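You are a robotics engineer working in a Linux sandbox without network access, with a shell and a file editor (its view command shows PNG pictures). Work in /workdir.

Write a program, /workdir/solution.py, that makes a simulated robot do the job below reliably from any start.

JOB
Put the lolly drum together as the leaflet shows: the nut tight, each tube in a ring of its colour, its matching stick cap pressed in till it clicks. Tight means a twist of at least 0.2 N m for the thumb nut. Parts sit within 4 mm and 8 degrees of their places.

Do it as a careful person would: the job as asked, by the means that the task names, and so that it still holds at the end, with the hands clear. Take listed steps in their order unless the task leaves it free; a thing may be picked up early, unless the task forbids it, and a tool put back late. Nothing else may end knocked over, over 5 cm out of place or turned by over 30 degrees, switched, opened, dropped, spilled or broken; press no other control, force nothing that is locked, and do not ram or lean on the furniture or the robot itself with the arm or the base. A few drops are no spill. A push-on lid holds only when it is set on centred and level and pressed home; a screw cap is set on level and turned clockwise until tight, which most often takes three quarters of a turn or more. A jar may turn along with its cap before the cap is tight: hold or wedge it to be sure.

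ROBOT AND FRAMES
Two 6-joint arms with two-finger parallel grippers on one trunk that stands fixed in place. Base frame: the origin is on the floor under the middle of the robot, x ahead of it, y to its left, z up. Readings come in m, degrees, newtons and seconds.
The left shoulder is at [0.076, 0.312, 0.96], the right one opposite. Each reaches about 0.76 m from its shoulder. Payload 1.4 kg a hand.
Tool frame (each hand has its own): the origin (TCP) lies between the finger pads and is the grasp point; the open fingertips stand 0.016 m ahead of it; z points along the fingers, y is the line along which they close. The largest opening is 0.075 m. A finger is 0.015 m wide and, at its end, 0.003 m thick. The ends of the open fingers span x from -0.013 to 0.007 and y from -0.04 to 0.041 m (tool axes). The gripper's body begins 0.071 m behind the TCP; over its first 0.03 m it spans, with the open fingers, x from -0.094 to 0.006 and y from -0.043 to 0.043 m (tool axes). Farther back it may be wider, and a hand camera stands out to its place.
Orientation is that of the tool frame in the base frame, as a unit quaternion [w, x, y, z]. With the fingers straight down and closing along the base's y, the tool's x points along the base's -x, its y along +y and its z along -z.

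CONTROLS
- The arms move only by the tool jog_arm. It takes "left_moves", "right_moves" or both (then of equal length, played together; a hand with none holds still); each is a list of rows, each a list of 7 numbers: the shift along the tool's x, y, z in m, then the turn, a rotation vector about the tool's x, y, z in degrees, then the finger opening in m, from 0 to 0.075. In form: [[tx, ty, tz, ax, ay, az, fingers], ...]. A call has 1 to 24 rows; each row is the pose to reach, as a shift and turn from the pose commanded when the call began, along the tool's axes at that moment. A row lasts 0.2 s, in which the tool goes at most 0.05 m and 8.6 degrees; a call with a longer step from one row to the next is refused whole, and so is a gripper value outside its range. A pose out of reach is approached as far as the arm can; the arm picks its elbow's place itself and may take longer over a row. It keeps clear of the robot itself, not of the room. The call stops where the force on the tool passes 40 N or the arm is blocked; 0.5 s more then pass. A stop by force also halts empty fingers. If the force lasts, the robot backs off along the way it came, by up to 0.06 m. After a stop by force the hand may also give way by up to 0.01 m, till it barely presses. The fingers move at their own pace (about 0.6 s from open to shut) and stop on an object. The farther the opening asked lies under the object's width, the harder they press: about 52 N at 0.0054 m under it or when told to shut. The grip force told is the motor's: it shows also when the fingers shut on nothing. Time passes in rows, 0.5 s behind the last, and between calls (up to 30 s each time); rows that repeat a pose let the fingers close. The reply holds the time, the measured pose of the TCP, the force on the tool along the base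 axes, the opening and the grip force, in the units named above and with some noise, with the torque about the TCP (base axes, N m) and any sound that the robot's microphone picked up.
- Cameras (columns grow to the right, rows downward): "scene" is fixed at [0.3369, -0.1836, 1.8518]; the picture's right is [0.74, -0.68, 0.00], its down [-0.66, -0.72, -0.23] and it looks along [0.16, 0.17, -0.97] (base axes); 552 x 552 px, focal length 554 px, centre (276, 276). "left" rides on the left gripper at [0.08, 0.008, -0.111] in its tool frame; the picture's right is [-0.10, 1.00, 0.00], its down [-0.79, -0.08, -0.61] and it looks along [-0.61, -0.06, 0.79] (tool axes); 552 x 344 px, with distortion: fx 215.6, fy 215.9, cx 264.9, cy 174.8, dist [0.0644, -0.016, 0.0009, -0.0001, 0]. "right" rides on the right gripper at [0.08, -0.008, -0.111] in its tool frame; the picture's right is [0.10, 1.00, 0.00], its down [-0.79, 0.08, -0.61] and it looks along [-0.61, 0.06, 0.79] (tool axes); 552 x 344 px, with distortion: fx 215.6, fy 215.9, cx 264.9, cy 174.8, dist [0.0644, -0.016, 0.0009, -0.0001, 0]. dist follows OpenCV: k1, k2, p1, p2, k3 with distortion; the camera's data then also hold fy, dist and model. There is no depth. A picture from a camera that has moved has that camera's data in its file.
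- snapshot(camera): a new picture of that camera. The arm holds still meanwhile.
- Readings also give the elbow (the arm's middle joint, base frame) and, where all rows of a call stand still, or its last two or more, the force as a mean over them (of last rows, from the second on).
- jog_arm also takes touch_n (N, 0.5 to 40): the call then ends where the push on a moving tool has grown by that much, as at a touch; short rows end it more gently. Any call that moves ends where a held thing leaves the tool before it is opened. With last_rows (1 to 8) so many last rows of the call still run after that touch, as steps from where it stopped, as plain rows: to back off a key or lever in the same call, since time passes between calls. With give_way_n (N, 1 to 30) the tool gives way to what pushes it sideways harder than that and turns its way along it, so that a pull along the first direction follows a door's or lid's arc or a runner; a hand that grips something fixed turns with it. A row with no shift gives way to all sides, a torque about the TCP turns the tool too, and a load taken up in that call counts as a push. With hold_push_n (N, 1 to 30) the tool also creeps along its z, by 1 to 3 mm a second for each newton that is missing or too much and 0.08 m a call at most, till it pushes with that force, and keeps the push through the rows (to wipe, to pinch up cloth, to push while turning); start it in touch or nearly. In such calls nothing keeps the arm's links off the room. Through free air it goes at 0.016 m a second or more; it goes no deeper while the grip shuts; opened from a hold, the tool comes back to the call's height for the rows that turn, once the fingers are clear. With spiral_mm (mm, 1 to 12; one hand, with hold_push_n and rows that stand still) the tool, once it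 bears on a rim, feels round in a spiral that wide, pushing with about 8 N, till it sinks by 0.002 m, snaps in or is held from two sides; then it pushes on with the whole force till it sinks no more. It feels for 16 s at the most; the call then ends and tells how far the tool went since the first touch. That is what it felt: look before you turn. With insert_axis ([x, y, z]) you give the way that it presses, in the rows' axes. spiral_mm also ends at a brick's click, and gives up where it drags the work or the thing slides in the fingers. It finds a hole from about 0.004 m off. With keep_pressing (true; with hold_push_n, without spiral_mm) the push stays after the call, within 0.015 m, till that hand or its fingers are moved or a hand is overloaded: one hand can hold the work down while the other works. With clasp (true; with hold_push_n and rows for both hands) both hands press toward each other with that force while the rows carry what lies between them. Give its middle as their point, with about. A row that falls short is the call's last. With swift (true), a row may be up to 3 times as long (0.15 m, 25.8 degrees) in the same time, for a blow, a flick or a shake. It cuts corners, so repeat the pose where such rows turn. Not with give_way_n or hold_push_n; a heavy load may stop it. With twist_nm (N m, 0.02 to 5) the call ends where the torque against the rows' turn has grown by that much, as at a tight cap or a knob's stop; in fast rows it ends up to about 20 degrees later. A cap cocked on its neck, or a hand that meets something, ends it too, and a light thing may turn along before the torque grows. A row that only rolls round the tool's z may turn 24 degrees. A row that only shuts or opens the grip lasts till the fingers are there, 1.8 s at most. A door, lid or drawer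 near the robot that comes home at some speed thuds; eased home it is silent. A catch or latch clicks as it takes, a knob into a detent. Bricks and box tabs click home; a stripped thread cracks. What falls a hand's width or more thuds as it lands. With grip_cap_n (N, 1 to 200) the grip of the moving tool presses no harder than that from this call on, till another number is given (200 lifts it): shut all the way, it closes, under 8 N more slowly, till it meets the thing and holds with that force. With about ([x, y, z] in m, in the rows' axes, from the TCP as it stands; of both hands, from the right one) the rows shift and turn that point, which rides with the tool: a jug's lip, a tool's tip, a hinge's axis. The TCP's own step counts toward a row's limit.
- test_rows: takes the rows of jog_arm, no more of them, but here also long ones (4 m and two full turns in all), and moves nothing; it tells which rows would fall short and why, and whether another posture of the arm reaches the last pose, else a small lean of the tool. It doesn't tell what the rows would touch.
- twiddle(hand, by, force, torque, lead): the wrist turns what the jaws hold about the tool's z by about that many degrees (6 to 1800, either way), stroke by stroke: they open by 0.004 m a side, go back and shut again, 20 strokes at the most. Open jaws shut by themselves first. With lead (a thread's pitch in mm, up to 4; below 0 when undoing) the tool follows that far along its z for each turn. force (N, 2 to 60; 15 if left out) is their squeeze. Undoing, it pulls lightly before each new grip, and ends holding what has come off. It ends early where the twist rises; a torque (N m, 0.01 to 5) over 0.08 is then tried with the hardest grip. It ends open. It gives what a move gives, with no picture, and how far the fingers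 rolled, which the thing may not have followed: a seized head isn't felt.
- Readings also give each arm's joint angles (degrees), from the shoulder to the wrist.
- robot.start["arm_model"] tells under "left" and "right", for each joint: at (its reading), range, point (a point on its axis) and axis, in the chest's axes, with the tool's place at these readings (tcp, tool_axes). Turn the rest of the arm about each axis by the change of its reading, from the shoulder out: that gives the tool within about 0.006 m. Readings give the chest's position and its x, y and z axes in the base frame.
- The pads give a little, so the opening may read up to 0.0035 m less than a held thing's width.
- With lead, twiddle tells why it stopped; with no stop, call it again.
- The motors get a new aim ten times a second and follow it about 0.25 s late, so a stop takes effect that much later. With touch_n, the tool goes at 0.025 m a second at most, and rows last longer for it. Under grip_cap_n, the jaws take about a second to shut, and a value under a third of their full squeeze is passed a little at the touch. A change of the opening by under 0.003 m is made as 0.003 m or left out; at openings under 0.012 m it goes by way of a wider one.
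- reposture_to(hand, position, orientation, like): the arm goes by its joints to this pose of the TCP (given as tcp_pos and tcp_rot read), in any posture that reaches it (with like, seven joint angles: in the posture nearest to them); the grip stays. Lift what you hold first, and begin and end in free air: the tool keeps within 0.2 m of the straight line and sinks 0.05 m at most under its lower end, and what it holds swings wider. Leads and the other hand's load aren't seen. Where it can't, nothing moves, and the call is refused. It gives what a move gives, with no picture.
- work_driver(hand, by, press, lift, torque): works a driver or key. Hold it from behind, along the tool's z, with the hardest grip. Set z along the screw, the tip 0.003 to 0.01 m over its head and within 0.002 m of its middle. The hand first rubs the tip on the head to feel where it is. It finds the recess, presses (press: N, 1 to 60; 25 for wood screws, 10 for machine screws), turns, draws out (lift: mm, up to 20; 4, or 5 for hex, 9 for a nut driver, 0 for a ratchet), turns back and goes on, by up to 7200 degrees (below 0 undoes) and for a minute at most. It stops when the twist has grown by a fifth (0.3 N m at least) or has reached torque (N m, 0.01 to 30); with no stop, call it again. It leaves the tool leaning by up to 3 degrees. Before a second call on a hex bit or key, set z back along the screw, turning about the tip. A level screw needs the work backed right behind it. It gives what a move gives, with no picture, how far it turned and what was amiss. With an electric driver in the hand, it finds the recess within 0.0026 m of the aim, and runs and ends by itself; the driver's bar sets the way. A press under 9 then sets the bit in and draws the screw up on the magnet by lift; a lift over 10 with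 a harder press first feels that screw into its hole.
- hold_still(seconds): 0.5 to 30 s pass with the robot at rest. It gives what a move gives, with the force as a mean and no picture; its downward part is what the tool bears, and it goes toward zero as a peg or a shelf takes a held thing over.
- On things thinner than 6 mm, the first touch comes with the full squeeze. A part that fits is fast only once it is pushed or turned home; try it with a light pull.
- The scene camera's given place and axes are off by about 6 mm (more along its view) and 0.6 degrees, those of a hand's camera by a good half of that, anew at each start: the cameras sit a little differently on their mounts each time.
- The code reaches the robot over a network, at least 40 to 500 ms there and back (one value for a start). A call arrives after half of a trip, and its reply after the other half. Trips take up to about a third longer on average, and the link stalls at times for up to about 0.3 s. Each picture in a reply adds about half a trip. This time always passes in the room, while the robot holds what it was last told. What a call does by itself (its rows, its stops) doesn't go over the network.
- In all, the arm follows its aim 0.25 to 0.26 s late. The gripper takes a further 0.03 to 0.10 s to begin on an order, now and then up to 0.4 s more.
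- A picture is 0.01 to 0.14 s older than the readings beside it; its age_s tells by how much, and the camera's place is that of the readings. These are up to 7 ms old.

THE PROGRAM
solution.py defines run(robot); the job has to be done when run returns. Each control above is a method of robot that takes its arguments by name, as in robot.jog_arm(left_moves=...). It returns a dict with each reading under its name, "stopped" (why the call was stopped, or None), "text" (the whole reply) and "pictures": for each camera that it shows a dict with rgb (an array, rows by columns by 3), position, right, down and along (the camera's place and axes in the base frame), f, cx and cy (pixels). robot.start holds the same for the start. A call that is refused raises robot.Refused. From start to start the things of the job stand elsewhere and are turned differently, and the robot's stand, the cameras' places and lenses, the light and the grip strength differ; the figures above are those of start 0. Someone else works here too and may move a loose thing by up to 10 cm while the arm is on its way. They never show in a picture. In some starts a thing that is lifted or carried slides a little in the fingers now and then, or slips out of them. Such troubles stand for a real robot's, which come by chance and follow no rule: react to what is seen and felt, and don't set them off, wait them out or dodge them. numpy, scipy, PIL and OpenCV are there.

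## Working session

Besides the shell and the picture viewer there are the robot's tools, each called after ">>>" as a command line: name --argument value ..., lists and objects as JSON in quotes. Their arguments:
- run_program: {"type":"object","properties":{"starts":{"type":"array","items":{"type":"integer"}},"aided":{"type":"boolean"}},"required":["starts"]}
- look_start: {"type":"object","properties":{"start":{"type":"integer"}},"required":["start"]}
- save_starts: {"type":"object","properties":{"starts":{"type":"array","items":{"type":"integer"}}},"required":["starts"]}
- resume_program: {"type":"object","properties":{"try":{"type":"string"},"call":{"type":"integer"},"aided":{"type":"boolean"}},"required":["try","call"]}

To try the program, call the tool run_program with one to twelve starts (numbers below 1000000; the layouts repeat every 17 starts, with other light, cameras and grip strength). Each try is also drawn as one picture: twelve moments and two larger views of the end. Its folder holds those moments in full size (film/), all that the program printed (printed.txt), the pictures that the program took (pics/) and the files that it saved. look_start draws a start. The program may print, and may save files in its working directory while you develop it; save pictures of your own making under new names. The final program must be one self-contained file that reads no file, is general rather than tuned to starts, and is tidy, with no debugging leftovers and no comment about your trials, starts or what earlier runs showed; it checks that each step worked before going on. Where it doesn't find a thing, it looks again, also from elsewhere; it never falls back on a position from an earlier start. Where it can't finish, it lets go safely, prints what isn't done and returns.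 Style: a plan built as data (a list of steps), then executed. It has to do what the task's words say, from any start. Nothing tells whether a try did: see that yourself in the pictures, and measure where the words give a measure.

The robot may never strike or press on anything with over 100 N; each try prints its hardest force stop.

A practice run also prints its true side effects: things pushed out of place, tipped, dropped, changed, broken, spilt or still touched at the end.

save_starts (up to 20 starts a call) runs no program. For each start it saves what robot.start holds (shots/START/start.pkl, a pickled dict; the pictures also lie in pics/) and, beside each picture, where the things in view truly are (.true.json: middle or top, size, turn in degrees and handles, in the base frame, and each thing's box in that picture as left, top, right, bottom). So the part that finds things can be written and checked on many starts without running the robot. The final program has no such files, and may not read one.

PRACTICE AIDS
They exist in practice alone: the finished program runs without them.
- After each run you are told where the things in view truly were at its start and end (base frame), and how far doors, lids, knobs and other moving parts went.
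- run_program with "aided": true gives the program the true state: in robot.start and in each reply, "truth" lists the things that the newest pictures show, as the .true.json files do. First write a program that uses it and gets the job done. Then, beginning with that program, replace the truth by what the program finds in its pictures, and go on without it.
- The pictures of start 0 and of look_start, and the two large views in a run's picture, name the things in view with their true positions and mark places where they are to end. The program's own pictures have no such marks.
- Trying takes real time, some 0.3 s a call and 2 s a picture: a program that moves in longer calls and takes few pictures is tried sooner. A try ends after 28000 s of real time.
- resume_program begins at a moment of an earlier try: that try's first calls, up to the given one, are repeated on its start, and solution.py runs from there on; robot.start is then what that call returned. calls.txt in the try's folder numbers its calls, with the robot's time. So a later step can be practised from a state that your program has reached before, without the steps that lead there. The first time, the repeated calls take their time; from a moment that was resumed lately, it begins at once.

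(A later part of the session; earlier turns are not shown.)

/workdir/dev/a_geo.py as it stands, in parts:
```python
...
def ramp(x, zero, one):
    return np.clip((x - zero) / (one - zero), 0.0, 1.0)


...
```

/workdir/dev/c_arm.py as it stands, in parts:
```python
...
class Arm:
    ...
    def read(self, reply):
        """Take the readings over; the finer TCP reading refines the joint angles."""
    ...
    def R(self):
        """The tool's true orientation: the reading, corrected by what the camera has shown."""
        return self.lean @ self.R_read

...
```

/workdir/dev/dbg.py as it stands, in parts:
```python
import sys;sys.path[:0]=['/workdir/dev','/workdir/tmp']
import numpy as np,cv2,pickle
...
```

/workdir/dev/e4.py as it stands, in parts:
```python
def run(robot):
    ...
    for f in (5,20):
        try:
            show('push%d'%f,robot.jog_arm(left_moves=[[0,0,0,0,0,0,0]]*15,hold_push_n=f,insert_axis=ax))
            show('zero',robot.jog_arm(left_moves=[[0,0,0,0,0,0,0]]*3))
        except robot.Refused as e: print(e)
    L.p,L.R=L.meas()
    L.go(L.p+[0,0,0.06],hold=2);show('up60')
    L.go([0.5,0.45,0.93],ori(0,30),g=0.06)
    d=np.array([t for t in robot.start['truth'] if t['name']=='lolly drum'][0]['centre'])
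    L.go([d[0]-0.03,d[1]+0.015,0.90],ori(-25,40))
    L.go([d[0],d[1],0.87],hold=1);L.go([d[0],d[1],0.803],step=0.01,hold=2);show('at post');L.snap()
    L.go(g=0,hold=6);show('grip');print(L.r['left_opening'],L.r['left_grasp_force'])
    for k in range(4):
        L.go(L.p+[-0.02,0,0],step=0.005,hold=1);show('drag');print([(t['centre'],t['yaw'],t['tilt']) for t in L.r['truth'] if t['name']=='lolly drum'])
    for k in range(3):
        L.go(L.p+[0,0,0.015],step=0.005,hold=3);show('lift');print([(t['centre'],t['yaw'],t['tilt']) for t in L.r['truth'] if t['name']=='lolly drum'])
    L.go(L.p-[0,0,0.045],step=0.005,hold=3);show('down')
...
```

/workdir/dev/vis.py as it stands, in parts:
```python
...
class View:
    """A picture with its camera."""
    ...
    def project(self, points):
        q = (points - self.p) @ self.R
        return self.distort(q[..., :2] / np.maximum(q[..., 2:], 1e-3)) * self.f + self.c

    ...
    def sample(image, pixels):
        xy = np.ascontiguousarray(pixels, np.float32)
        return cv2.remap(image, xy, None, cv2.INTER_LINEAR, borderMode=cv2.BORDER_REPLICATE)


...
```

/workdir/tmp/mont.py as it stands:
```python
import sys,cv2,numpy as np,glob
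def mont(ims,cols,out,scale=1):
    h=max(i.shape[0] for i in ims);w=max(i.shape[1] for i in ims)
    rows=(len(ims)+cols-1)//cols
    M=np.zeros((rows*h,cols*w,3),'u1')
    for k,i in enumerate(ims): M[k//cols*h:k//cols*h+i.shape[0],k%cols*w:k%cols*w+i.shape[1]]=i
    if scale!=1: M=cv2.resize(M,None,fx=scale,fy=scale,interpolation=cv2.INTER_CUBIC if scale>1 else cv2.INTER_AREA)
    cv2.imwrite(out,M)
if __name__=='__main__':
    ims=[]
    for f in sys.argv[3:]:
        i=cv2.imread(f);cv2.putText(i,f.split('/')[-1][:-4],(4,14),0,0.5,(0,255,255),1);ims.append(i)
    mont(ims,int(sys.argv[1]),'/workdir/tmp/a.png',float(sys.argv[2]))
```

```bash
cd /workdir && cat > tmp/t.py <<'EOF'
import pickle,numpy as np
np.set_printoptions(precision=2,suppress=True,linewidth=200,sign=' ')
L=pickle.load(open('runs/008_start7/id.pkl','rb'))
a0=L[0][2];pq=L[0][3]
for tag,t,a,q,F,j,s in L:
    print('%-6s'%tag,'%5.2f'%np.degrees(a-a0)[1],'q-a',np.degrees(q-a),'dq',np.degrees(q-pq),s or '');pq=q
EOF
python3 tmp/t.py
```

```text
hold    0.00 q-a [ 0.47 -0.53  0.6   0.4  -0.38  0.63] dq [ 0.  0.  0.  0.  0.  0.] 
hold    0.00 q-a [ 0.47 -0.52  0.59  0.39 -0.38  0.53] dq [-0.    0.01 -0.01 -0.01 -0.   -0.1 ] 
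hold    0.00 q-a [ 0.47 -0.53  0.59  0.39 -0.38  0.53] dq [-0.   -0.01 -0.    0.    0.    0.  ] 
ramp    0.25 q-a [ 0.39 -0.61  0.39  0.11 -0.53  0.32] dq [ 0.02  0.18 -0.   -0.14 -0.03 -0.11] 
ramp    0.50 q-a [ 0.36 -0.6   0.18 -0.04 -0.12  0.23] dq [ 0.07  0.25 -0.01  0.01  0.52  0.01] 
ramp    0.75 q-a [ 0.19 -0.63  0.03 -0.15 -0.27  0.12] dq [-0.07  0.22  0.05  0.04 -0.02 -0.01] 
ramp    1.00 q-a [ 0.16 -0.54 -0.2  -0.24 -0.36  0.03] dq [ 0.07  0.34 -0.03  0.05  0.02  0.01] 
ramp    1.25 q-a [ 0.08 -0.56 -0.35 -0.41 -0.28  0.03] dq [ 0.02  0.23  0.05 -0.01  0.21  0.1 ] 
ramp    1.50 q-a [-0.   -0.42 -0.55  0.05 -0.13 -0.08] dq [ 0.02  0.39 -0.    0.6   0.27 -0.01] 
ramp    1.75 q-a [ 0.01 -0.63 -0.48 -0.06 -0.24 -0.18] dq [ 0.11  0.04  0.27  0.04  0.    0.  ] 
ramp    2.00 q-a [-0.06 -0.51 -0.4   0.08 -0.15 -0.18] dq [ 0.02  0.37  0.28  0.29  0.21  0.1 ] 
ramp    2.25 q-a [-0.14 -0.56 -0.56 -0.01 -0.26 -0.27] dq [ 0.02  0.2   0.04  0.05  0.01  0.  ] 
ramp    2.50 q-a [-0.23 -0.8  -0.05 -0.26 -0.18 -0.17] dq [ 0.01  0.01  0.71 -0.1   0.2   0.2 ] 
ramp    2.75 q-a [-0.18 -0.75 -0.23 -0.29 -0.22 -0.18] dq [ 0.15  0.3   0.02  0.12  0.08  0.1 ] 
ramp    3.00 q-a [-0.11 -0.88  0.07 -0.45 -0.35 -0.18] dq [ 0.17  0.12  0.5  -0.01 -0.01  0.1 ] 
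ramp    3.25 q-a [-0.02 -0.58 -0.02 -0.07 -0.34 -0.17] dq [ 0.19  0.56  0.11  0.53  0.13  0.11] 
ramp    3.50 q-a [-0.16 -0.63 -0.24 -0.04 -0.17  0.02] dq [-0.05  0.2  -0.03  0.18  0.28  0.3 ] 
hold    3.50 q-a [-0.15 -0.63 -0.24 -0.04 -0.17  0.03] dq [ 0.01 -0.    0.01  0.01  0.    0.  ] 
hold    3.50 q-a [-0.15 -0.62 -0.24 -0.04 -0.17  0.03] dq [ 0.    0.01  0.   -0.01 -0.   -0.  ] 
hold    3.50 q-a [-0.14 -0.61 -0.23 -0.04 -0.17  0.03] dq [ 0.01  0.01  0.01  0.    0.    0.  ] 
ramp    3.25 q-a [-0.02 -0.36 -0.05  0.1  -0.14  0.13] dq [ 0.03 -0.   -0.02 -0.01 -0.09  0.  ] 
ramp    3.00 q-a [ 0.04 -0.11  0.11  0.3  -0.03  0.12] dq [-0.04 -0.   -0.04  0.05 -0.01 -0.1 ] 
ramp    2.75 q-a [-0.    0.12  0.28  0.43  0.07  0.22] dq [-0.14 -0.02 -0.03 -0.02 -0.02 -0.  ] 
ramp    2.50 q-a [-0.05  0.26  0.48  0.29  0.21  0.13] dq [-0.15 -0.11  0.   -0.29  0.02 -0.19] 
ramp    2.25 q-a [ 0.1   0.55  0.63  0.36  0.25  0.13] dq [ 0.05  0.03 -0.05 -0.07 -0.08 -0.1 ] 
ramp    2.00 q-a [ 0.11  0.74  0.72  0.28  0.44  0.22] dq [-0.09 -0.06 -0.11 -0.23  0.07 -0.01] 
ramp    1.75 q-a [ 0.15  0.81  0.49  0.34  0.37  0.13] dq [-0.06 -0.18 -0.43 -0.09 -0.18 -0.2 ] 
ramp    1.50 q-a [ 0.25  0.97  0.26  0.46  0.19  0.13] dq [ 0.   -0.08 -0.43 -0.03 -0.3  -0.1 ] 
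ramp    1.25 q-a [ 0.27  0.97  0.48  0.4   0.32  0.23] dq [-0.08 -0.25  0.02 -0.2   0.    0.  ] 
ramp    1.00 q-a [ 0.38  0.97  0.47  0.37 -0.06  0.23] dq [ 0.01 -0.25 -0.21 -0.18 -0.5  -0.1 ] 
ramp    0.75 q-a [ 0.41  1.14  0.1   0.43  0.04  0.12] dq [-0.06 -0.08 -0.57 -0.08 -0.02 -0.21] 
ramp    0.50 q-a [ 0.31  0.9   0.3  -0.02  0.16  0.12] dq [-0.2  -0.49  0.   -0.6  -0.   -0.1 ] 
ramp    0.25 q-a [ 0.21  1.06  0.34  0.17  0.28  0.22] dq [-0.2  -0.09 -0.16  0.04 -0.   -0.  ] 
ramp    0.00 q-a [ 0.21  1.12  0.15  0.33  0.3   0.02] dq [-0.1  -0.19 -0.39  0.01 -0.1  -0.3 ] 
hold    0.00 q-a [ 0.2   1.13  0.14  0.32  0.29  0.02] dq [-0.01  0.01 -0.01 -0.01 -0.   -0.  ] 
hold    0.00 q-a [ 0.2   1.15  0.09  0.35  0.29  0.02] dq [-0.    0.02 -0.06  0.03 -0.   -0.  ] 
hold    0.00 q-a [ 0.19  1.13  0.08  0.35  0.29  0.02] dq [-0.01 -0.02 -0.01  0.   -0.   -0.  ] 
ramp    0.25 q-a [ 0.1   0.79 -0.12  0.1   0.17 -0.18] dq [ 0.01 -0.09  0.   -0.1   0.   -0.1 ] 
ramp    0.50 q-a [ 0.05  0.57 -0.13 -0.04  0.07 -0.17] dq [ 0.05  0.04  0.18  0.01  0.02  0.11] 
ramp    0.75 q-a [ 0.01  0.32 -0.32 -0.17 -0.06 -0.28] dq [ 0.05 -0.    0.01  0.01 -0.02 -0.  ] 
ramp    1.00 q-a [-0.18  0.04  0.19 -0.3   0.02 -0.38] dq [-0.08 -0.03  0.71  0.02  0.21  0.  ] 
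ramp    1.25 q-a [ 0.01 -0.2  -0.05 -0.29 -0.2  -0.38] dq [ 0.28  0.01 -0.04  0.16 -0.11  0.1 ] 
ramp    1.50 q-a [-0.15 -0.42 -0.13 -0.34 -0.01 -0.47] dq [-0.05  0.02  0.11  0.1   0.32  0.  ] 
ramp    1.75 q-a [-0.05 -0.57 -0.33 -0.18 -0.23 -0.47] dq [ 0.19  0.1   0.    0.3  -0.1   0.1 ] 
ramp    2.00 q-a [-0.18 -0.68 -0.22 -0.35 -0.16 -0.38] dq [-0.03  0.14  0.31 -0.01  0.19  0.2 ] 
ramp    2.25 q-a [-0.1  -0.7  -0.09 -0.44 -0.19 -0.18] dq [ 0.18  0.24  0.33  0.06  0.09  0.3 ] 
ramp    2.50 q-a [-0.01 -0.81 -0.11 -0.62 -0.31 -0.08] dq [ 0.19  0.14  0.18 -0.03 -0.    0.2 ] 
ramp    2.75 q-a [-0.13 -0.66 -0.22 -0.68 -0.14 -0.08] dq [-0.03  0.4   0.09  0.09  0.29  0.1 ] 
ramp    3.00 q-a [ 0.01 -0.71 -0.32 -0.52 -0.34 -0.08] dq [ 0.24  0.2   0.11  0.31 -0.09  0.1 ] 
ramp    3.25 q-a [-0.03 -0.74 -0.09 -0.56 -0.44 -0.07] dq [ 0.06  0.22  0.43  0.12  0.02  0.11] 
ramp    3.50 q-a [-0.17 -0.73 -0.06 -0.46  0.03 -0.18] dq [-0.04  0.26  0.23  0.25  0.59 -0.  ] 
hold    3.50 q-a [-0.15 -0.7  -0.06 -0.47 -0.07 -0.17] dq [ 0.02  0.03 -0.   -0.02 -0.09  0.  ] 
hold    3.50 q-a [-0.14 -0.7  -0.05 -0.46 -0.07 -0.17] dq [ 0.   -0.    0.02  0.01  0.    0.  ] 
hold    3.50 q-a [-0.14 -0.69 -0.04 -0.46 -0.07 -0.17] dq [ 0.    0.01  0.   -0.01 -0.   -0.  ] 
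step    4.00 q-a [-0.12 -0.9   0.12 -0.7  -0.3  -0.17] dq [ 0.22  0.29  0.56  0.06  0.01  0.2 ] 
hold    4.00 q-a [-0.13 -0.89  0.13 -0.7  -0.3  -0.17] dq [-0.01  0.    0.01  0.01 -0.   -0.  ] 
hold    4.00 q-a [-0.12 -0.9   0.13 -0.69 -0.3  -0.17] dq [ 0.01 -0.    0.01  0.01  0.    0.  ] 
step    5.00 q-a [-0.21 -0.82 -0.04 -0.74 -0.31 -0.38] dq [ 0.31  1.07  0.63  0.55  0.47  0.19] 
hold    5.00 q-a [-0.21 -0.82 -0.03 -0.74 -0.31 -0.38] dq [-0.01  0.01  0.01  0.01 -0.   -0.  ] 
hold    5.00 q-a [-0.2  -0.81 -0.02 -0.74 -0.31 -0.38] dq [ 0.01  0.01  0.01  0.    0.    0.  ] 
step    7.00 q-a [-0.21 -0.7  -0.51 -0.32 -0.43 -0.37] dq [ 0.79  2.11  1.12  1.61  0.83  0.81] 
hold    7.00 q-a [-0.22 -0.69 -0.5  -0.32 -0.44 -0.37] dq [-0.01  0.01  0.01  0.01 -0.   -0.  ] 
hold    7.00 q-a [-0.21 -0.7  -0.49 -0.31 -0.43 -0.37] dq [ 0.01 -0.    0.    0.01  0.    0.  ] 
step   11.00 q-a [-0.38 -0.82 -0.1  -0.51 -0.48 -0.48] dq [ 1.43  3.88  3.59  2.2   1.87  1.49] 
hold   11.00 q-a [-0.26 -0.85 -0.08 -0.47 -0.47 -0.37] dq [ 0.12 -0.03  0.03  0.04  0.01  0.1 ] 
hold   11.00 q-a [-0.26 -0.83 -0.08 -0.48 -0.47 -0.38] dq [ 0.    0.02 -0.   -0.01 -0.   -0.  ] 
step   10.50 q-a [-0.05 -0.4   0.29 -0.13 -0.13 -0.17] dq [ 0.   -0.06 -0.04  0.05  0.1   0.  ] 
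hold   10.50 q-a [-0.05 -0.37  0.28 -0.15 -0.13 -0.17] dq [ 0.    0.03 -0.   -0.02 -0.   -0.  ] 
hold   10.50 q-a [-0.05 -0.37  0.28 -0.15 -0.13 -0.17] dq [ 0.  0.  0.  0.  0.  0.] 
step    9.50 q-a [ 0.05  0.6   0.67  0.25  0.35  0.03] dq [-0.3  -0.03 -0.42 -0.2   0.   -0.2 ] 
hold    9.50 q-a [ 0.04  0.59  0.66  0.15  0.35  0.02] dq [-0.01 -0.01 -0.01 -0.1  -0.   -0.  ] 
hold    9.50 q-a [ 0.04  0.58  0.66  0.16  0.35  0.02] dq [-0.   -0.02  0.    0.01  0.    0.  ] 
step    7.50 q-a [ 0.17  0.89  0.5   0.59  0.32  0.23] dq [-0.67 -1.69 -1.76 -0.77 -0.99 -0.6 ] 
hold    7.50 q-a [ 0.14  0.9   0.46  0.35  0.31  0.22] dq [-0.03  0.01 -0.04 -0.24 -0.01 -0.  ] 
hold    7.50 q-a [ 0.13  0.88  0.45  0.35  0.3   0.22] dq [-0.01 -0.01 -0.    0.   -0.   -0.  ] 
step    3.50 q-a [ 0.26  0.72  0.89  0.36  0.24  0.03] dq [-1.47 -4.17 -2.77 -2.39 -1.99 -1.8 ] 
hold    3.50 q-a [ 0.26  0.67  0.91  0.31  0.24  0.03] dq [-0.   -0.05  0.03 -0.05 -0.   -0.  ] 
hold    3.50 q-a [ 0.25  0.67  0.9   0.3   0.23  0.03] dq [-0.   -0.   -0.01 -0.01 -0.   -0.  ] 
step    5.50 q-a [-0.22 -0.81 -0.63 -0.24 -0.32 -0.37] dq [ 0.33  0.53  0.07  0.66  0.41  0.4 ] 
hold    5.50 q-a [-0.23 -0.78 -0.62 -0.25 -0.32 -0.37] dq [-0.01  0.02  0.01 -0.01 -0.01 -0.  ] 
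hold    5.50 q-a [-0.23 -0.78 -0.61 -0.23 -0.32 -0.37] dq [ 0.    0.    0.01  0.01  0.    0.  ] 
step    3.50 q-a [ 0.2   1.14  0.5   0.56  0.31 -0.08] dq [-0.37 -0.08 -0.5  -0.41 -0.33 -0.51] 
hold    3.50 q-a [ 0.16  1.11  0.23  0.51  0.3  -0.08] dq [-0.04 -0.03 -0.27 -0.05 -0.01 -0.  ] 
hold    3.50 q-a [ 0.14  1.1   0.22  0.51  0.33 -0.08] dq [-0.02 -0.01 -0.01 -0.    0.03  0.01] 
step    5.50 q-a [-0.29 -0.81 -0.37 -0.38 -0.34 -0.28] dq [ 0.37  0.1   1.01  0.32  0.29  0.6 ] 
hold    5.50 q-a [-0.28 -0.79 -0.34 -0.36 -0.34 -0.28] dq [ 0.01  0.02  0.03  0.02  0.    0.  ] 
hold    5.50 q-a [-0.27 -0.78 -0.33 -0.36 -0.34 -0.28] dq [ 0.01  0.01  0.01  0.    0.    0.  ] 
step    3.50 q-a [ 0.17  1.04  0.58  0.35  0.24  0.03] dq [-0.35 -0.18 -0.68 -0.49 -0.38 -0.5 ] 
hold    3.50 q-a [ 0.18  1.05  0.56  0.32  0.24  0.03] dq [ 0.    0.01 -0.02 -0.02  0.    0.  ] 
hold    3.50 q-a [ 0.17  1.01  0.6   0.27  0.24  0.03] dq [-0.01 -0.03  0.04 -0.05 -0.   -0.  ] 
dither  3.50 q-a [ 0.07  0.15  0.23 -0.05  0.04 -0.07] dq [-0.09 -0.87 -0.37 -0.33 -0.2  -0.1 ] 
step    2.75 q-a [ 0.29  0.86  0.55  0.28  0.07  0.12] dq [-0.08 -0.04 -0.28 -0.11 -0.33 -0.11] 
dither  2.75 q-a [ 0.22  0.25  0.4  -0.06  0.08  0.02] dq [-0.07 -0.61 -0.15 -0.35  0.01 -0.1 ] 
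step    3.50 q-a [ 0.09 -0.42 -0.16 -0.36 -0.29 -0.18] dq [ 0.17  0.08  0.04  0.15 -0.01  0.1 ] 
dither  3.50 q-a [ 0.15  0.15  0.24 -0.05 -0.17  0.03] dq [ 0.06  0.57  0.4   0.31  0.12  0.21] 
step    2.75 q-a [ 0.19  0.86  0.41  0.33  0.31  0.13] dq [-0.26 -0.04 -0.43 -0.07  0.11 -0.2 ] 
dither  2.75 q-a [ 0.14  0.26  0.1  -0.07 -0.01  0.02] dq [-0.05 -0.61 -0.31 -0.4  -0.32 -0.1 ] 
step    3.50 q-a [ 0.02 -0.46 -0.47 -0.36 -0.38 -0.28] dq [ 0.18  0.03  0.02  0.16 -0.01 -0.  ] 
```

```bash
cd /workdir
python3 tmp/mont.py 4 0.72 shots/{1,2,3,4,5,6,8,9,10,12,14,16}/pics/000_scene.png
```

```text
(no output)
```

View /workdir/tmp/a.png

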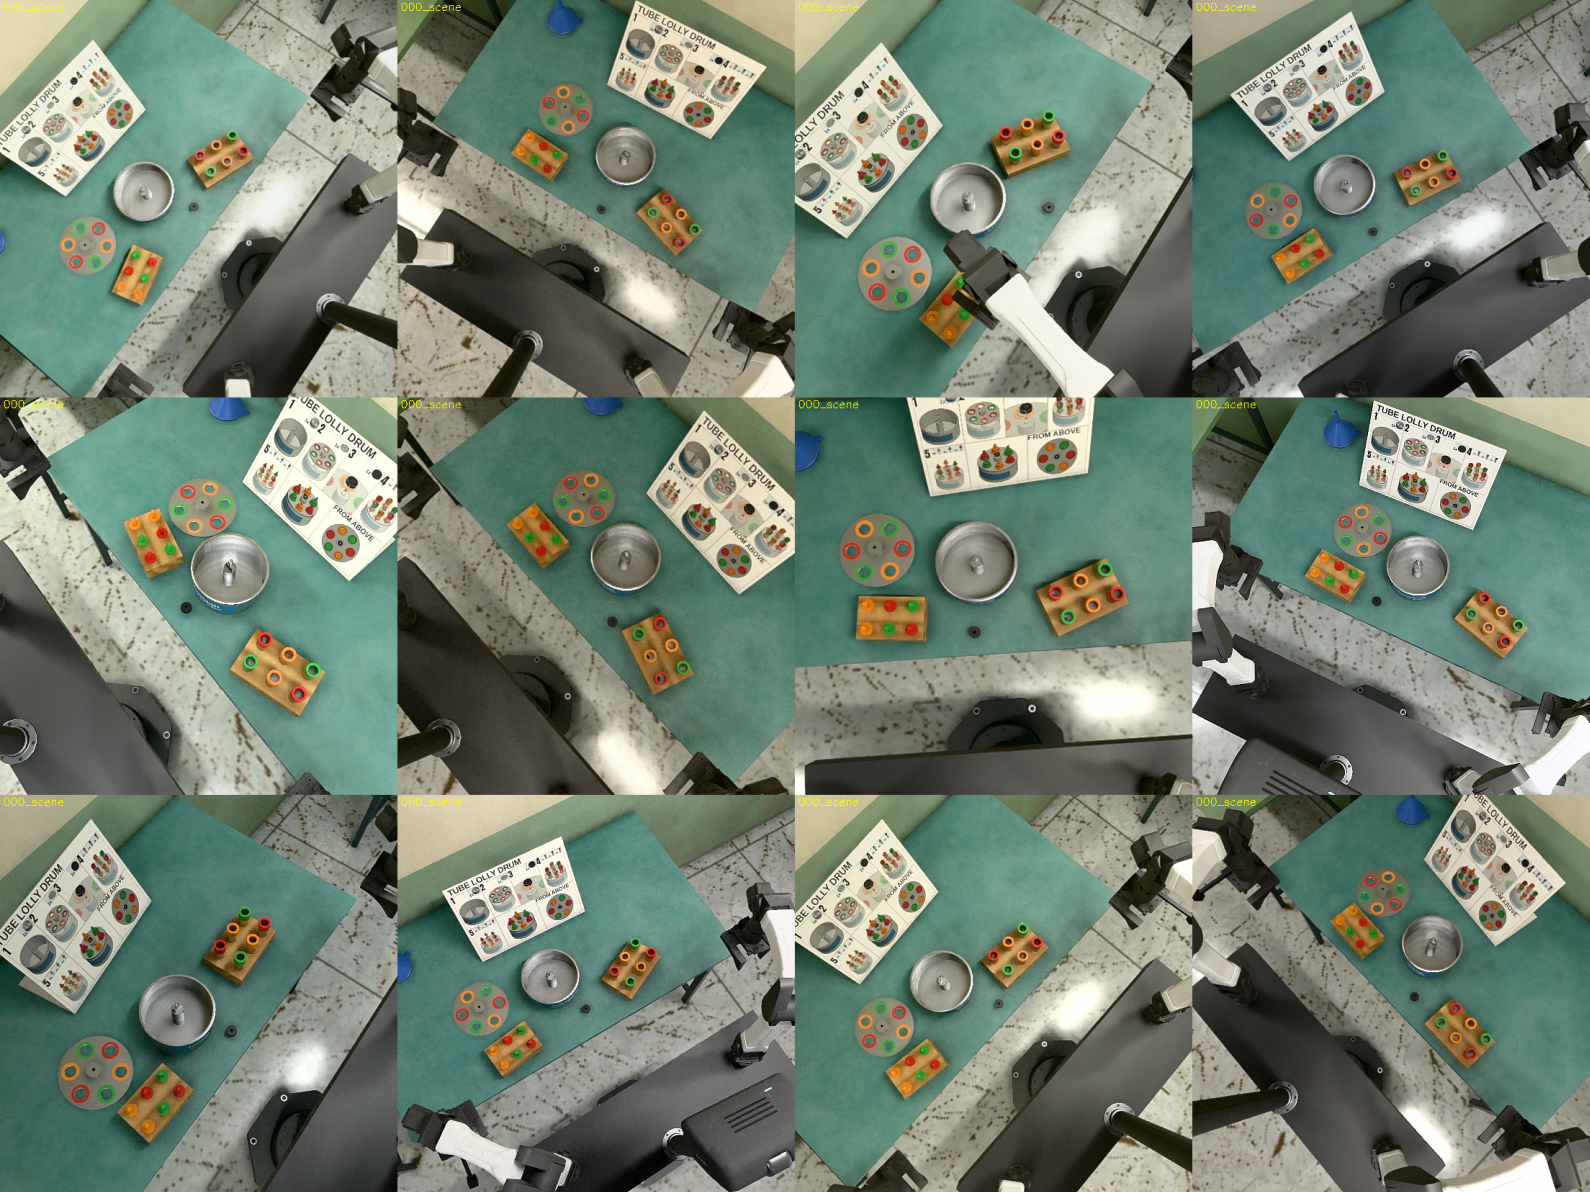

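>>> save_starts --starts '[100,101,102,103,104,105,106,107,108,109,110,111,112,113,114,115,116,117,118,119]'

```text
shots/100: start.pkl, pics/000_scene.true.json, pics/000_right.true.json, pics/000_left.true.json
shots/101: start.pkl, pics/000_scene.true.json, pics/000_right.true.json, pics/000_left.true.json
shots/102: start.pkl, pics/000_scene.true.json, pics/000_right.true.json, pics/000_left.true.json
shots/103: start.pkl, pics/000_scene.true.json, pics/000_right.true.json, pics/000_left.true.json
shots/104: start.pkl, pics/000_scene.true.json, pics/000_right.true.json, pics/000_left.true.json
shots/105: start.pkl, pics/000_scene.true.json, pics/000_right.true.json, pics/000_left.true.json
shots/106: start.pkl, pics/000_scene.true.json, pics/000_right.true.json, pics/000_left.true.json
shots/107: start.pkl, pics/000_scene.true.json, pics/000_right.true.json, pics/000_left.true.json
shots/108: start.pkl, pics/000_scene.true.json, pics/000_right.true.json, pics/000_left.true.json
shots/109: start.pkl, pics/000_scene.true.json, pics/000_right.true.json, pics/000_left.true.json
shots/110: start.pkl, pics/000_scene.true.json, pics/000_right.true.json, pics/000_left.true.json
shots/111: start.pkl, pics/000_scene.true.json, pics/000_right.true.json, pics/000_left.true.json
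shots/112: start.pkl, pics/000_scene.true.json, pics/000_right.true.json, pics/000_left.true.json
shots/113: start.pkl, pics/000_scene.true.json, pics/000_right.true.json, pics/000_left.true.json
shots/114: start.pkl, pics/000_scene.true.json, pics/000_right.true.json, pics/000_left.true.json
shots/115: start.pkl, pics/000_scene.true.json, pics/000_right.true.json, pics/000_left.true.json
shots/116: start.pkl, pics/000_scene.true.json, pics/000_right.true.json, pics/000_left.true.json
shots/117: start.pkl, pics/000_scene.true.json, pics/000_right.true.json, pics/000_left.true.json
shots/118: start.pkl, pics/000_scene.true.json, pics/000_right.true.json, pics/000_left.true.json
shots/119: start.pkl, pics/000_scene.true.json, pics/000_right.true.json, pics/000_left.true.json
```

>>> save_starts --starts '[120,121,122,123,124,125,126,127,128,129,130,131,132,133,134,135,136,137,138,139]'

```text
shots/120: start.pkl, pics/000_scene.true.json, pics/000_right.true.json, pics/000_left.true.json
shots/121: start.pkl, pics/000_scene.true.json, pics/000_right.true.json, pics/000_left.true.json
shots/122: start.pkl, pics/000_scene.true.json, pics/000_right.true.json, pics/000_left.true.json
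shots/123: start.pkl, pics/000_scene.true.json, pics/000_right.true.json, pics/000_left.true.json
shots/124: start.pkl, pics/000_scene.true.json, pics/000_right.true.json, pics/000_left.true.json
shots/125: start.pkl, pics/000_scene.true.json, pics/000_right.true.json, pics/000_left.true.json
shots/126: start.pkl, pics/000_scene.true.json, pics/000_right.true.json, pics/000_left.true.json
shots/127: start.pkl, pics/000_scene.true.json, pics/000_right.true.json, pics/000_left.true.json
shots/128: start.pkl, pics/000_scene.true.json, pics/000_right.true.json, pics/000_left.true.json
shots/129: start.pkl, pics/000_scene.true.json, pics/000_right.true.json, pics/000_left.true.json
shots/130: start.pkl, pics/000_scene.true.json, pics/000_right.true.json, pics/000_left.true.json
shots/131: start.pkl, pics/000_scene.true.json, pics/000_right.true.json, pics/000_left.true.json
shots/132: start.pkl, pics/000_scene.true.json, pics/000_right.true.json, pics/000_left.true.json
shots/133: start.pkl, pics/000_scene.true.json, pics/000_right.true.json, pics/000_left.true.json
shots/134: start.pkl, pics/000_scene.true.json, pics/000_right.true.json, pics/000_left.true.json
shots/135: start.pkl, pics/000_scene.true.json, pics/000_right.true.json, pics/000_left.true.json
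shots/136: start.pkl, pics/000_scene.true.json, pics/000_right.true.json, pics/000_left.true.json
shots/137: start.pkl, pics/000_scene.true.json, pics/000_right.true.json, pics/000_left.true.json
shots/138: start.pkl, pics/000_scene.true.json, pics/000_right.true.json, pics/000_left.true.json
shots/139: start.pkl, pics/000_scene.true.json, pics/000_right.true.json, pics/000_left.true.json
```

```bash
cd /workdir && cat > tmp/t.py <<'EOF'
import sys;sys.path[:0]=['/workdir/dev']
from dbg import *
from vis import *
import json,os
ims=[]
for s in sorted(map(int,os.listdir('shots'))):
    st=pickle.load(open(f'shots/{s}/start.pkl','rb'));T=json.load(open(f'shots/{s}/pics/000_scene.true.json'))['things']
    v=View(st['pictures']['scene'])
    x,y=np.meshgrid(np.arange(.8,.34,-.003),np.arange(.48,-.36,-.003),indexing='ij')
    im=v.sample(v.rgb,v.project(np.stack([x,y,x*0+.77],-1)))[:,:,::-1].astype('u1').copy()
    cv2.putText(im,str(s),(4,14),0,0.5,(0,255,255),1)
    if s>=100:
        ims.append(im);d={t['name']:t for t in T}
        print(s,s%17,d['lolly drum']['centre'][:2],d['lolly drum']['yaw'],end=' | ')
mont(ims,5,'tmp/a.png')
EOF
python3 tmp/t.py
```

```text
100 15 [0.591, 0.039] -91.0 | 101 16 [0.597, 0.048] -96.0 | 102 0 [0.617, 0.057] -85.0 | 103 1 [0.618, 0.05] -102.0 | 104 2 [0.606, 0.043] -99.0 | 105 3 [0.6, 0.047] -79.0 | 106 4 [0.596, 0.031] -92.0 | 107 5 [0.568, 0.042] -89.0 | 108 6 [0.608, 0.041] -97.0 | 109 7 [0.589, 0.055] -84.0 | 110 8 [0.593, 0.045] -102.0 | 111 9 [0.592, 0.045] -86.0 | 112 10 [0.57, 0.054] -92.0 | 113 11 [0.599, 0.051] -85.0 | 114 12 [0.61, 0.057] -84.0 | 115 13 [0.594, 0.057] -90.0 | 116 14 [0.602, 0.047] -79.0 | 117 15 [0.591, 0.039] -91.0 | 118 16 [0.597, 0.048] -96.0 | 119 0 [0.617, 0.057] -85.0 | 120 1 [0.618, 0.05] -102.0 | 121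 2 [0.606, 0.043] -99.0 | 122 3 [0.6, 0.047] -79.0 | 123 4 [0.596, 0.031] -92.0 | 124 5 [0.568, 0.042] -89.0 | 125 6 [0.608, 0.041] -97.0 | 126 7 [0.589, 0.055] -84.0 | 127 8 [0.593, 0.045] -102.0 | 128 9 [0.592, 0.045] -86.0 | 129 10 [0.57, 0.054] -92.0 | 130 11 [0.599, 0.051] -85.0 | 131 12 [0.61, 0.057] -84.0 | 132 13 [0.594, 0.057] -90.0 | 133 14 [0.602, 0.047] -79.0 | 134 15 [0.591, 0.039] -91.0 | 135 16 [0.597, 0.048] -96.0 | 136 0 [0.617, 0.057] -85.0 | 137 1 [0.618, 0.05] -102.0 | 138 2 [0.606, 0.043] -99.0 | 139 3 [0.6, 0.047] -79.0 | 
```

View /workdir/tmp/a.png

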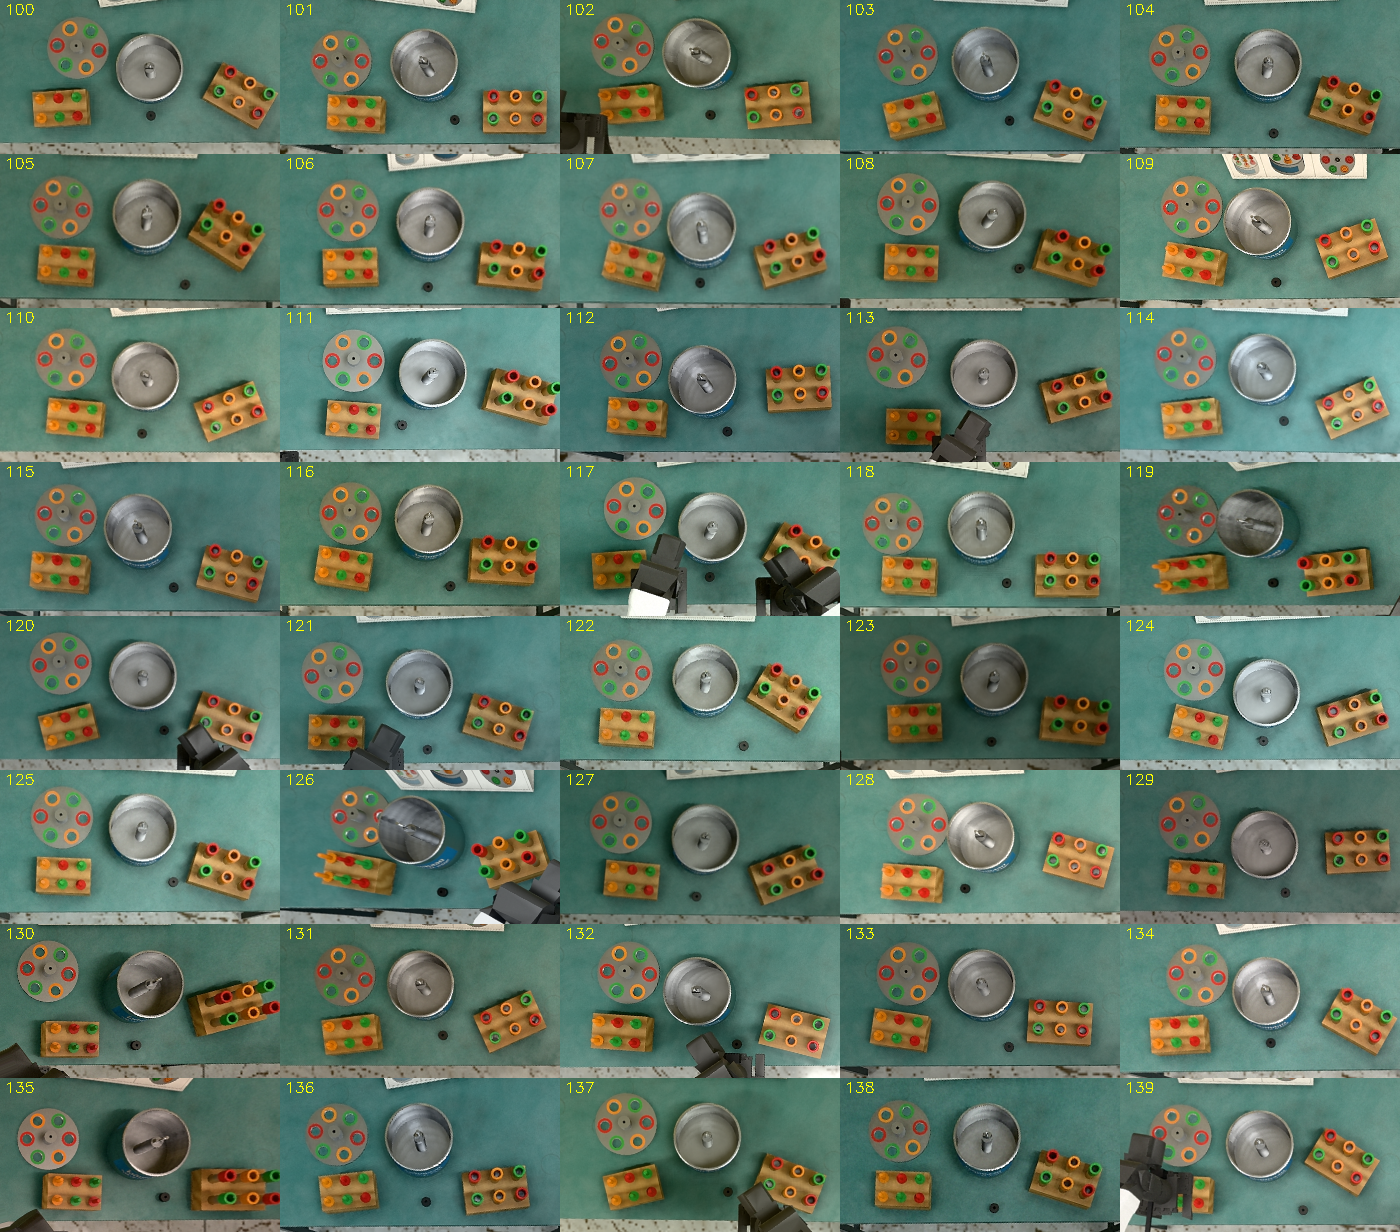

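```bash
cd /workdir && cat > dev/b_vis.py <<'EOF'
# ---------------------------------------------------------------- pictures

COLOURS = ('red', 'green', 'orange')
TABLE_TINT = np.array([0.66, 1.2, 1.14])


class View:
    """A picture with its camera, and maps of how much each pixel looks like each paint."""

    def __init__(self, picture):
        u, _, vt = np.linalg.svd(np.column_stack([picture['right'], picture['down'], picture['along']]))
        self.R, self.p = u @ vt, np.array(picture['position'], float)
        self.f = np.array([picture['f'], picture.get('fy', picture['f'])])
        self.c = np.array([picture['cx'], picture['cy']]) - 0.5
        self.dist = np.array(picture.get('dist', np.zeros(5)), float)
        rgb = np.asarray(picture['rgb'], np.float32) / 255
        self.size = np.array(rgb.shape[1::-1])
        self.hidden = np.zeros(rgb.shape[:2], np.float32)
        hue, sat, _ = cv2.split(cv2.cvtColor(cv2.blur(rgb, (5, 5)), cv2.COLOR_RGB2HSV))
        table = (hue > 135) & (hue < 200) & (sat > 0.25)
        if table.mean() > 0.02:
            tint = np.median(rgb[table] / rgb[table].mean(1, keepdims=True), 0)
            rgb = rgb * np.clip((TABLE_TINT / tint) ** 0.7, 0.85, 1.18).astype(np.float32)
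        self.rgb = rgb
        hue, sat, val = cv2.split(cv2.cvtColor(cv2.GaussianBlur(rgb, (0, 0), 0.7), cv2.COLOR_RGB2HSV))
        hue = (hue + 60) % 360 - 60
        lit = ramp(sat * val, 0.08, 0.2)
        self.maps = {
            'red': lit * ramp(sat, 0.25, 0.6) * ramp(hue, 22, 8) * ramp(hue, -35, -20),
            'orange': lit * ramp(sat, 0.25, 0.6) * ramp(hue, 8, 18) * ramp(hue, 46, 26),
            'green': lit * ramp(sat, 0.2, 0.5) * ramp(hue, 70, 100) * ramp(hue, 165, 145),
            'blue': lit * ramp(sat, 0.45, 0.7) * ramp(hue, 185, 197) * ramp(hue, 235, 220),
            'dark': ramp(val, 0.36, 0.14) * (1 - ramp(sat * val, 0.08, 0.16)),
            'steel': ramp(sat, 0.4, 0.15) * ramp(val, 0.15, 0.3),
            'table': ramp(sat, 0.15, 0.3) * ramp(hue, 145, 160) * ramp(hue, 200, 188),
            'bright': val}
        self.maps['painted'] = np.max([self.maps[colour] for colour in COLOURS], 0)

    def distort(self, xy):
        k1, k2, p1, p2, k3 = self.dist
        x, y = xy[..., 0], xy[..., 1]
        r2 = np.minimum(x * x + y * y, 3.5)
        k = 1 + r2 * (k1 + r2 * (k2 + r2 * k3))
        return np.stack([x * k + 2 * p1 * x * y + p2 * (r2 + 2 * x * x),
                         y * k + p1 * (r2 + 2 * y * y) + 2 * p2 * x * y], -1)

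    def project(self, points):
        q = (points - self.p) @ self.R
        return self.distort(q[..., :2] / np.maximum(q[..., 2:], 1e-3)) * self.f + self.c

    def rays(self, pixels):
        want = (pixels - self.c) / self.f
        xy = want.copy()
        for _ in range(6):
            xy += want - self.distort(xy)
        return np.concatenate([xy, np.ones_like(xy[..., :1])], -1) @ self.R.T

    def shows(self, pixels, margin=3):
        inside = np.all((pixels > margin) & (pixels < self.size - 1 - margin), -1)
        return inside & (self.sample(self.hidden, pixels) < 0.5)

    @staticmethod
    def sample(image, pixels):
        xy = np.clip(pixels, -1e4, 1e4).astype(np.float32)
        values = cv2.remap(image, xy.reshape(len(xy), -1, 2), None, cv2.INTER_LINEAR, borderMode=cv2.BORDER_REPLICATE)
        return values.reshape(xy.shape[:-1] + image.shape[2:])

    def paint(self, name, points):
        return self.sample(self.maps[name], self.project(points))
EOF
cat > tmp/lib.py <<'EOF'
import sys,pickle,json,os,time;sys.path[:0]=['/workdir/dev','/workdir/tmp']
from dbg import draw,mont,calib
for f in ('a_geo','b_vis','b_fit','b_parts','c_arm'):
    if os.path.exists(f'/workdir/dev/{f}.py'): exec(compile(open(f'/workdir/dev/{f}.py').read(),f,'exec'))
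def shots():
    for s in sorted(map(int,os.listdir('/workdir/shots'))):
        yield s,pickle.load(open(f'/workdir/shots/{s}/start.pkl','rb')),json.load(open(f'/workdir/shots/{s}/pics/000_scene.true.json'))['things']
EOF
cat > tmp/t.py <<'EOF'
exec(open('tmp/lib.py').read())
tints=[];H=[]
for s,st,T in shots():
  for cam in('scene',):
    rgb=np.asarray(st['pictures'][cam]['rgb'],np.float32)/255
    hue, sat, _ = cv2.split(cv2.cvtColor(cv2.blur(rgb, (5, 5)), cv2.COLOR_RGB2HSV))
    table = (hue > 135) & (hue < 200) & (sat > 0.25)
    tint = np.median(rgb[table] / rgb[table].mean(1, keepdims=True), 0)
    w=(rgb.min(2)>0.55)&(rgb.max(2)<0.98)&(sat<0.2);wt=np.median(rgb[w]/rgb[w].mean(1,keepdims=True),0)
    tints.append([*tint,*wt,np.median(rgb[table].max(1))])
t=np.array(tints);print(t.mean(0),t.std(0),t.min(0),t.max(0));print(np.corrcoef(t.T).round(2))
EOF
python3 tmp/t.py
```

```text
[   nan    nan    nan 1.0237 1.0222 0.9538 0.4858] [   nan    nan    nan 0.0304 0.0097 0.0297 0.0644] [   nan    nan    nan 0.9535 0.9935 0.9034 0.3255] [   nan    nan    nan 1.0905 1.0396 1.0245 0.6157]
[[  nan   nan   nan   nan   nan   nan   nan]
 [  nan   nan   nan   nan   nan   nan   nan]
 [  nan   nan   nan   nan   nan   nan   nan]
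 [  nan   nan   nan  1.   -0.24 -0.94 -0.42]
 [  nan   nan   nan -0.24  1.   -0.09  0.29]
 [  nan   nan   nan -0.94 -0.09  1.    0.33]
 [  nan   nan   nan -0.42  0.29  0.33  1.  ]]/workdir/tmp/t.py:8: RuntimeWarning: invalid value encountered in divide
  tint = np.median(rgb[table] / rgb[table].mean(1, keepdims=True), 0)
```

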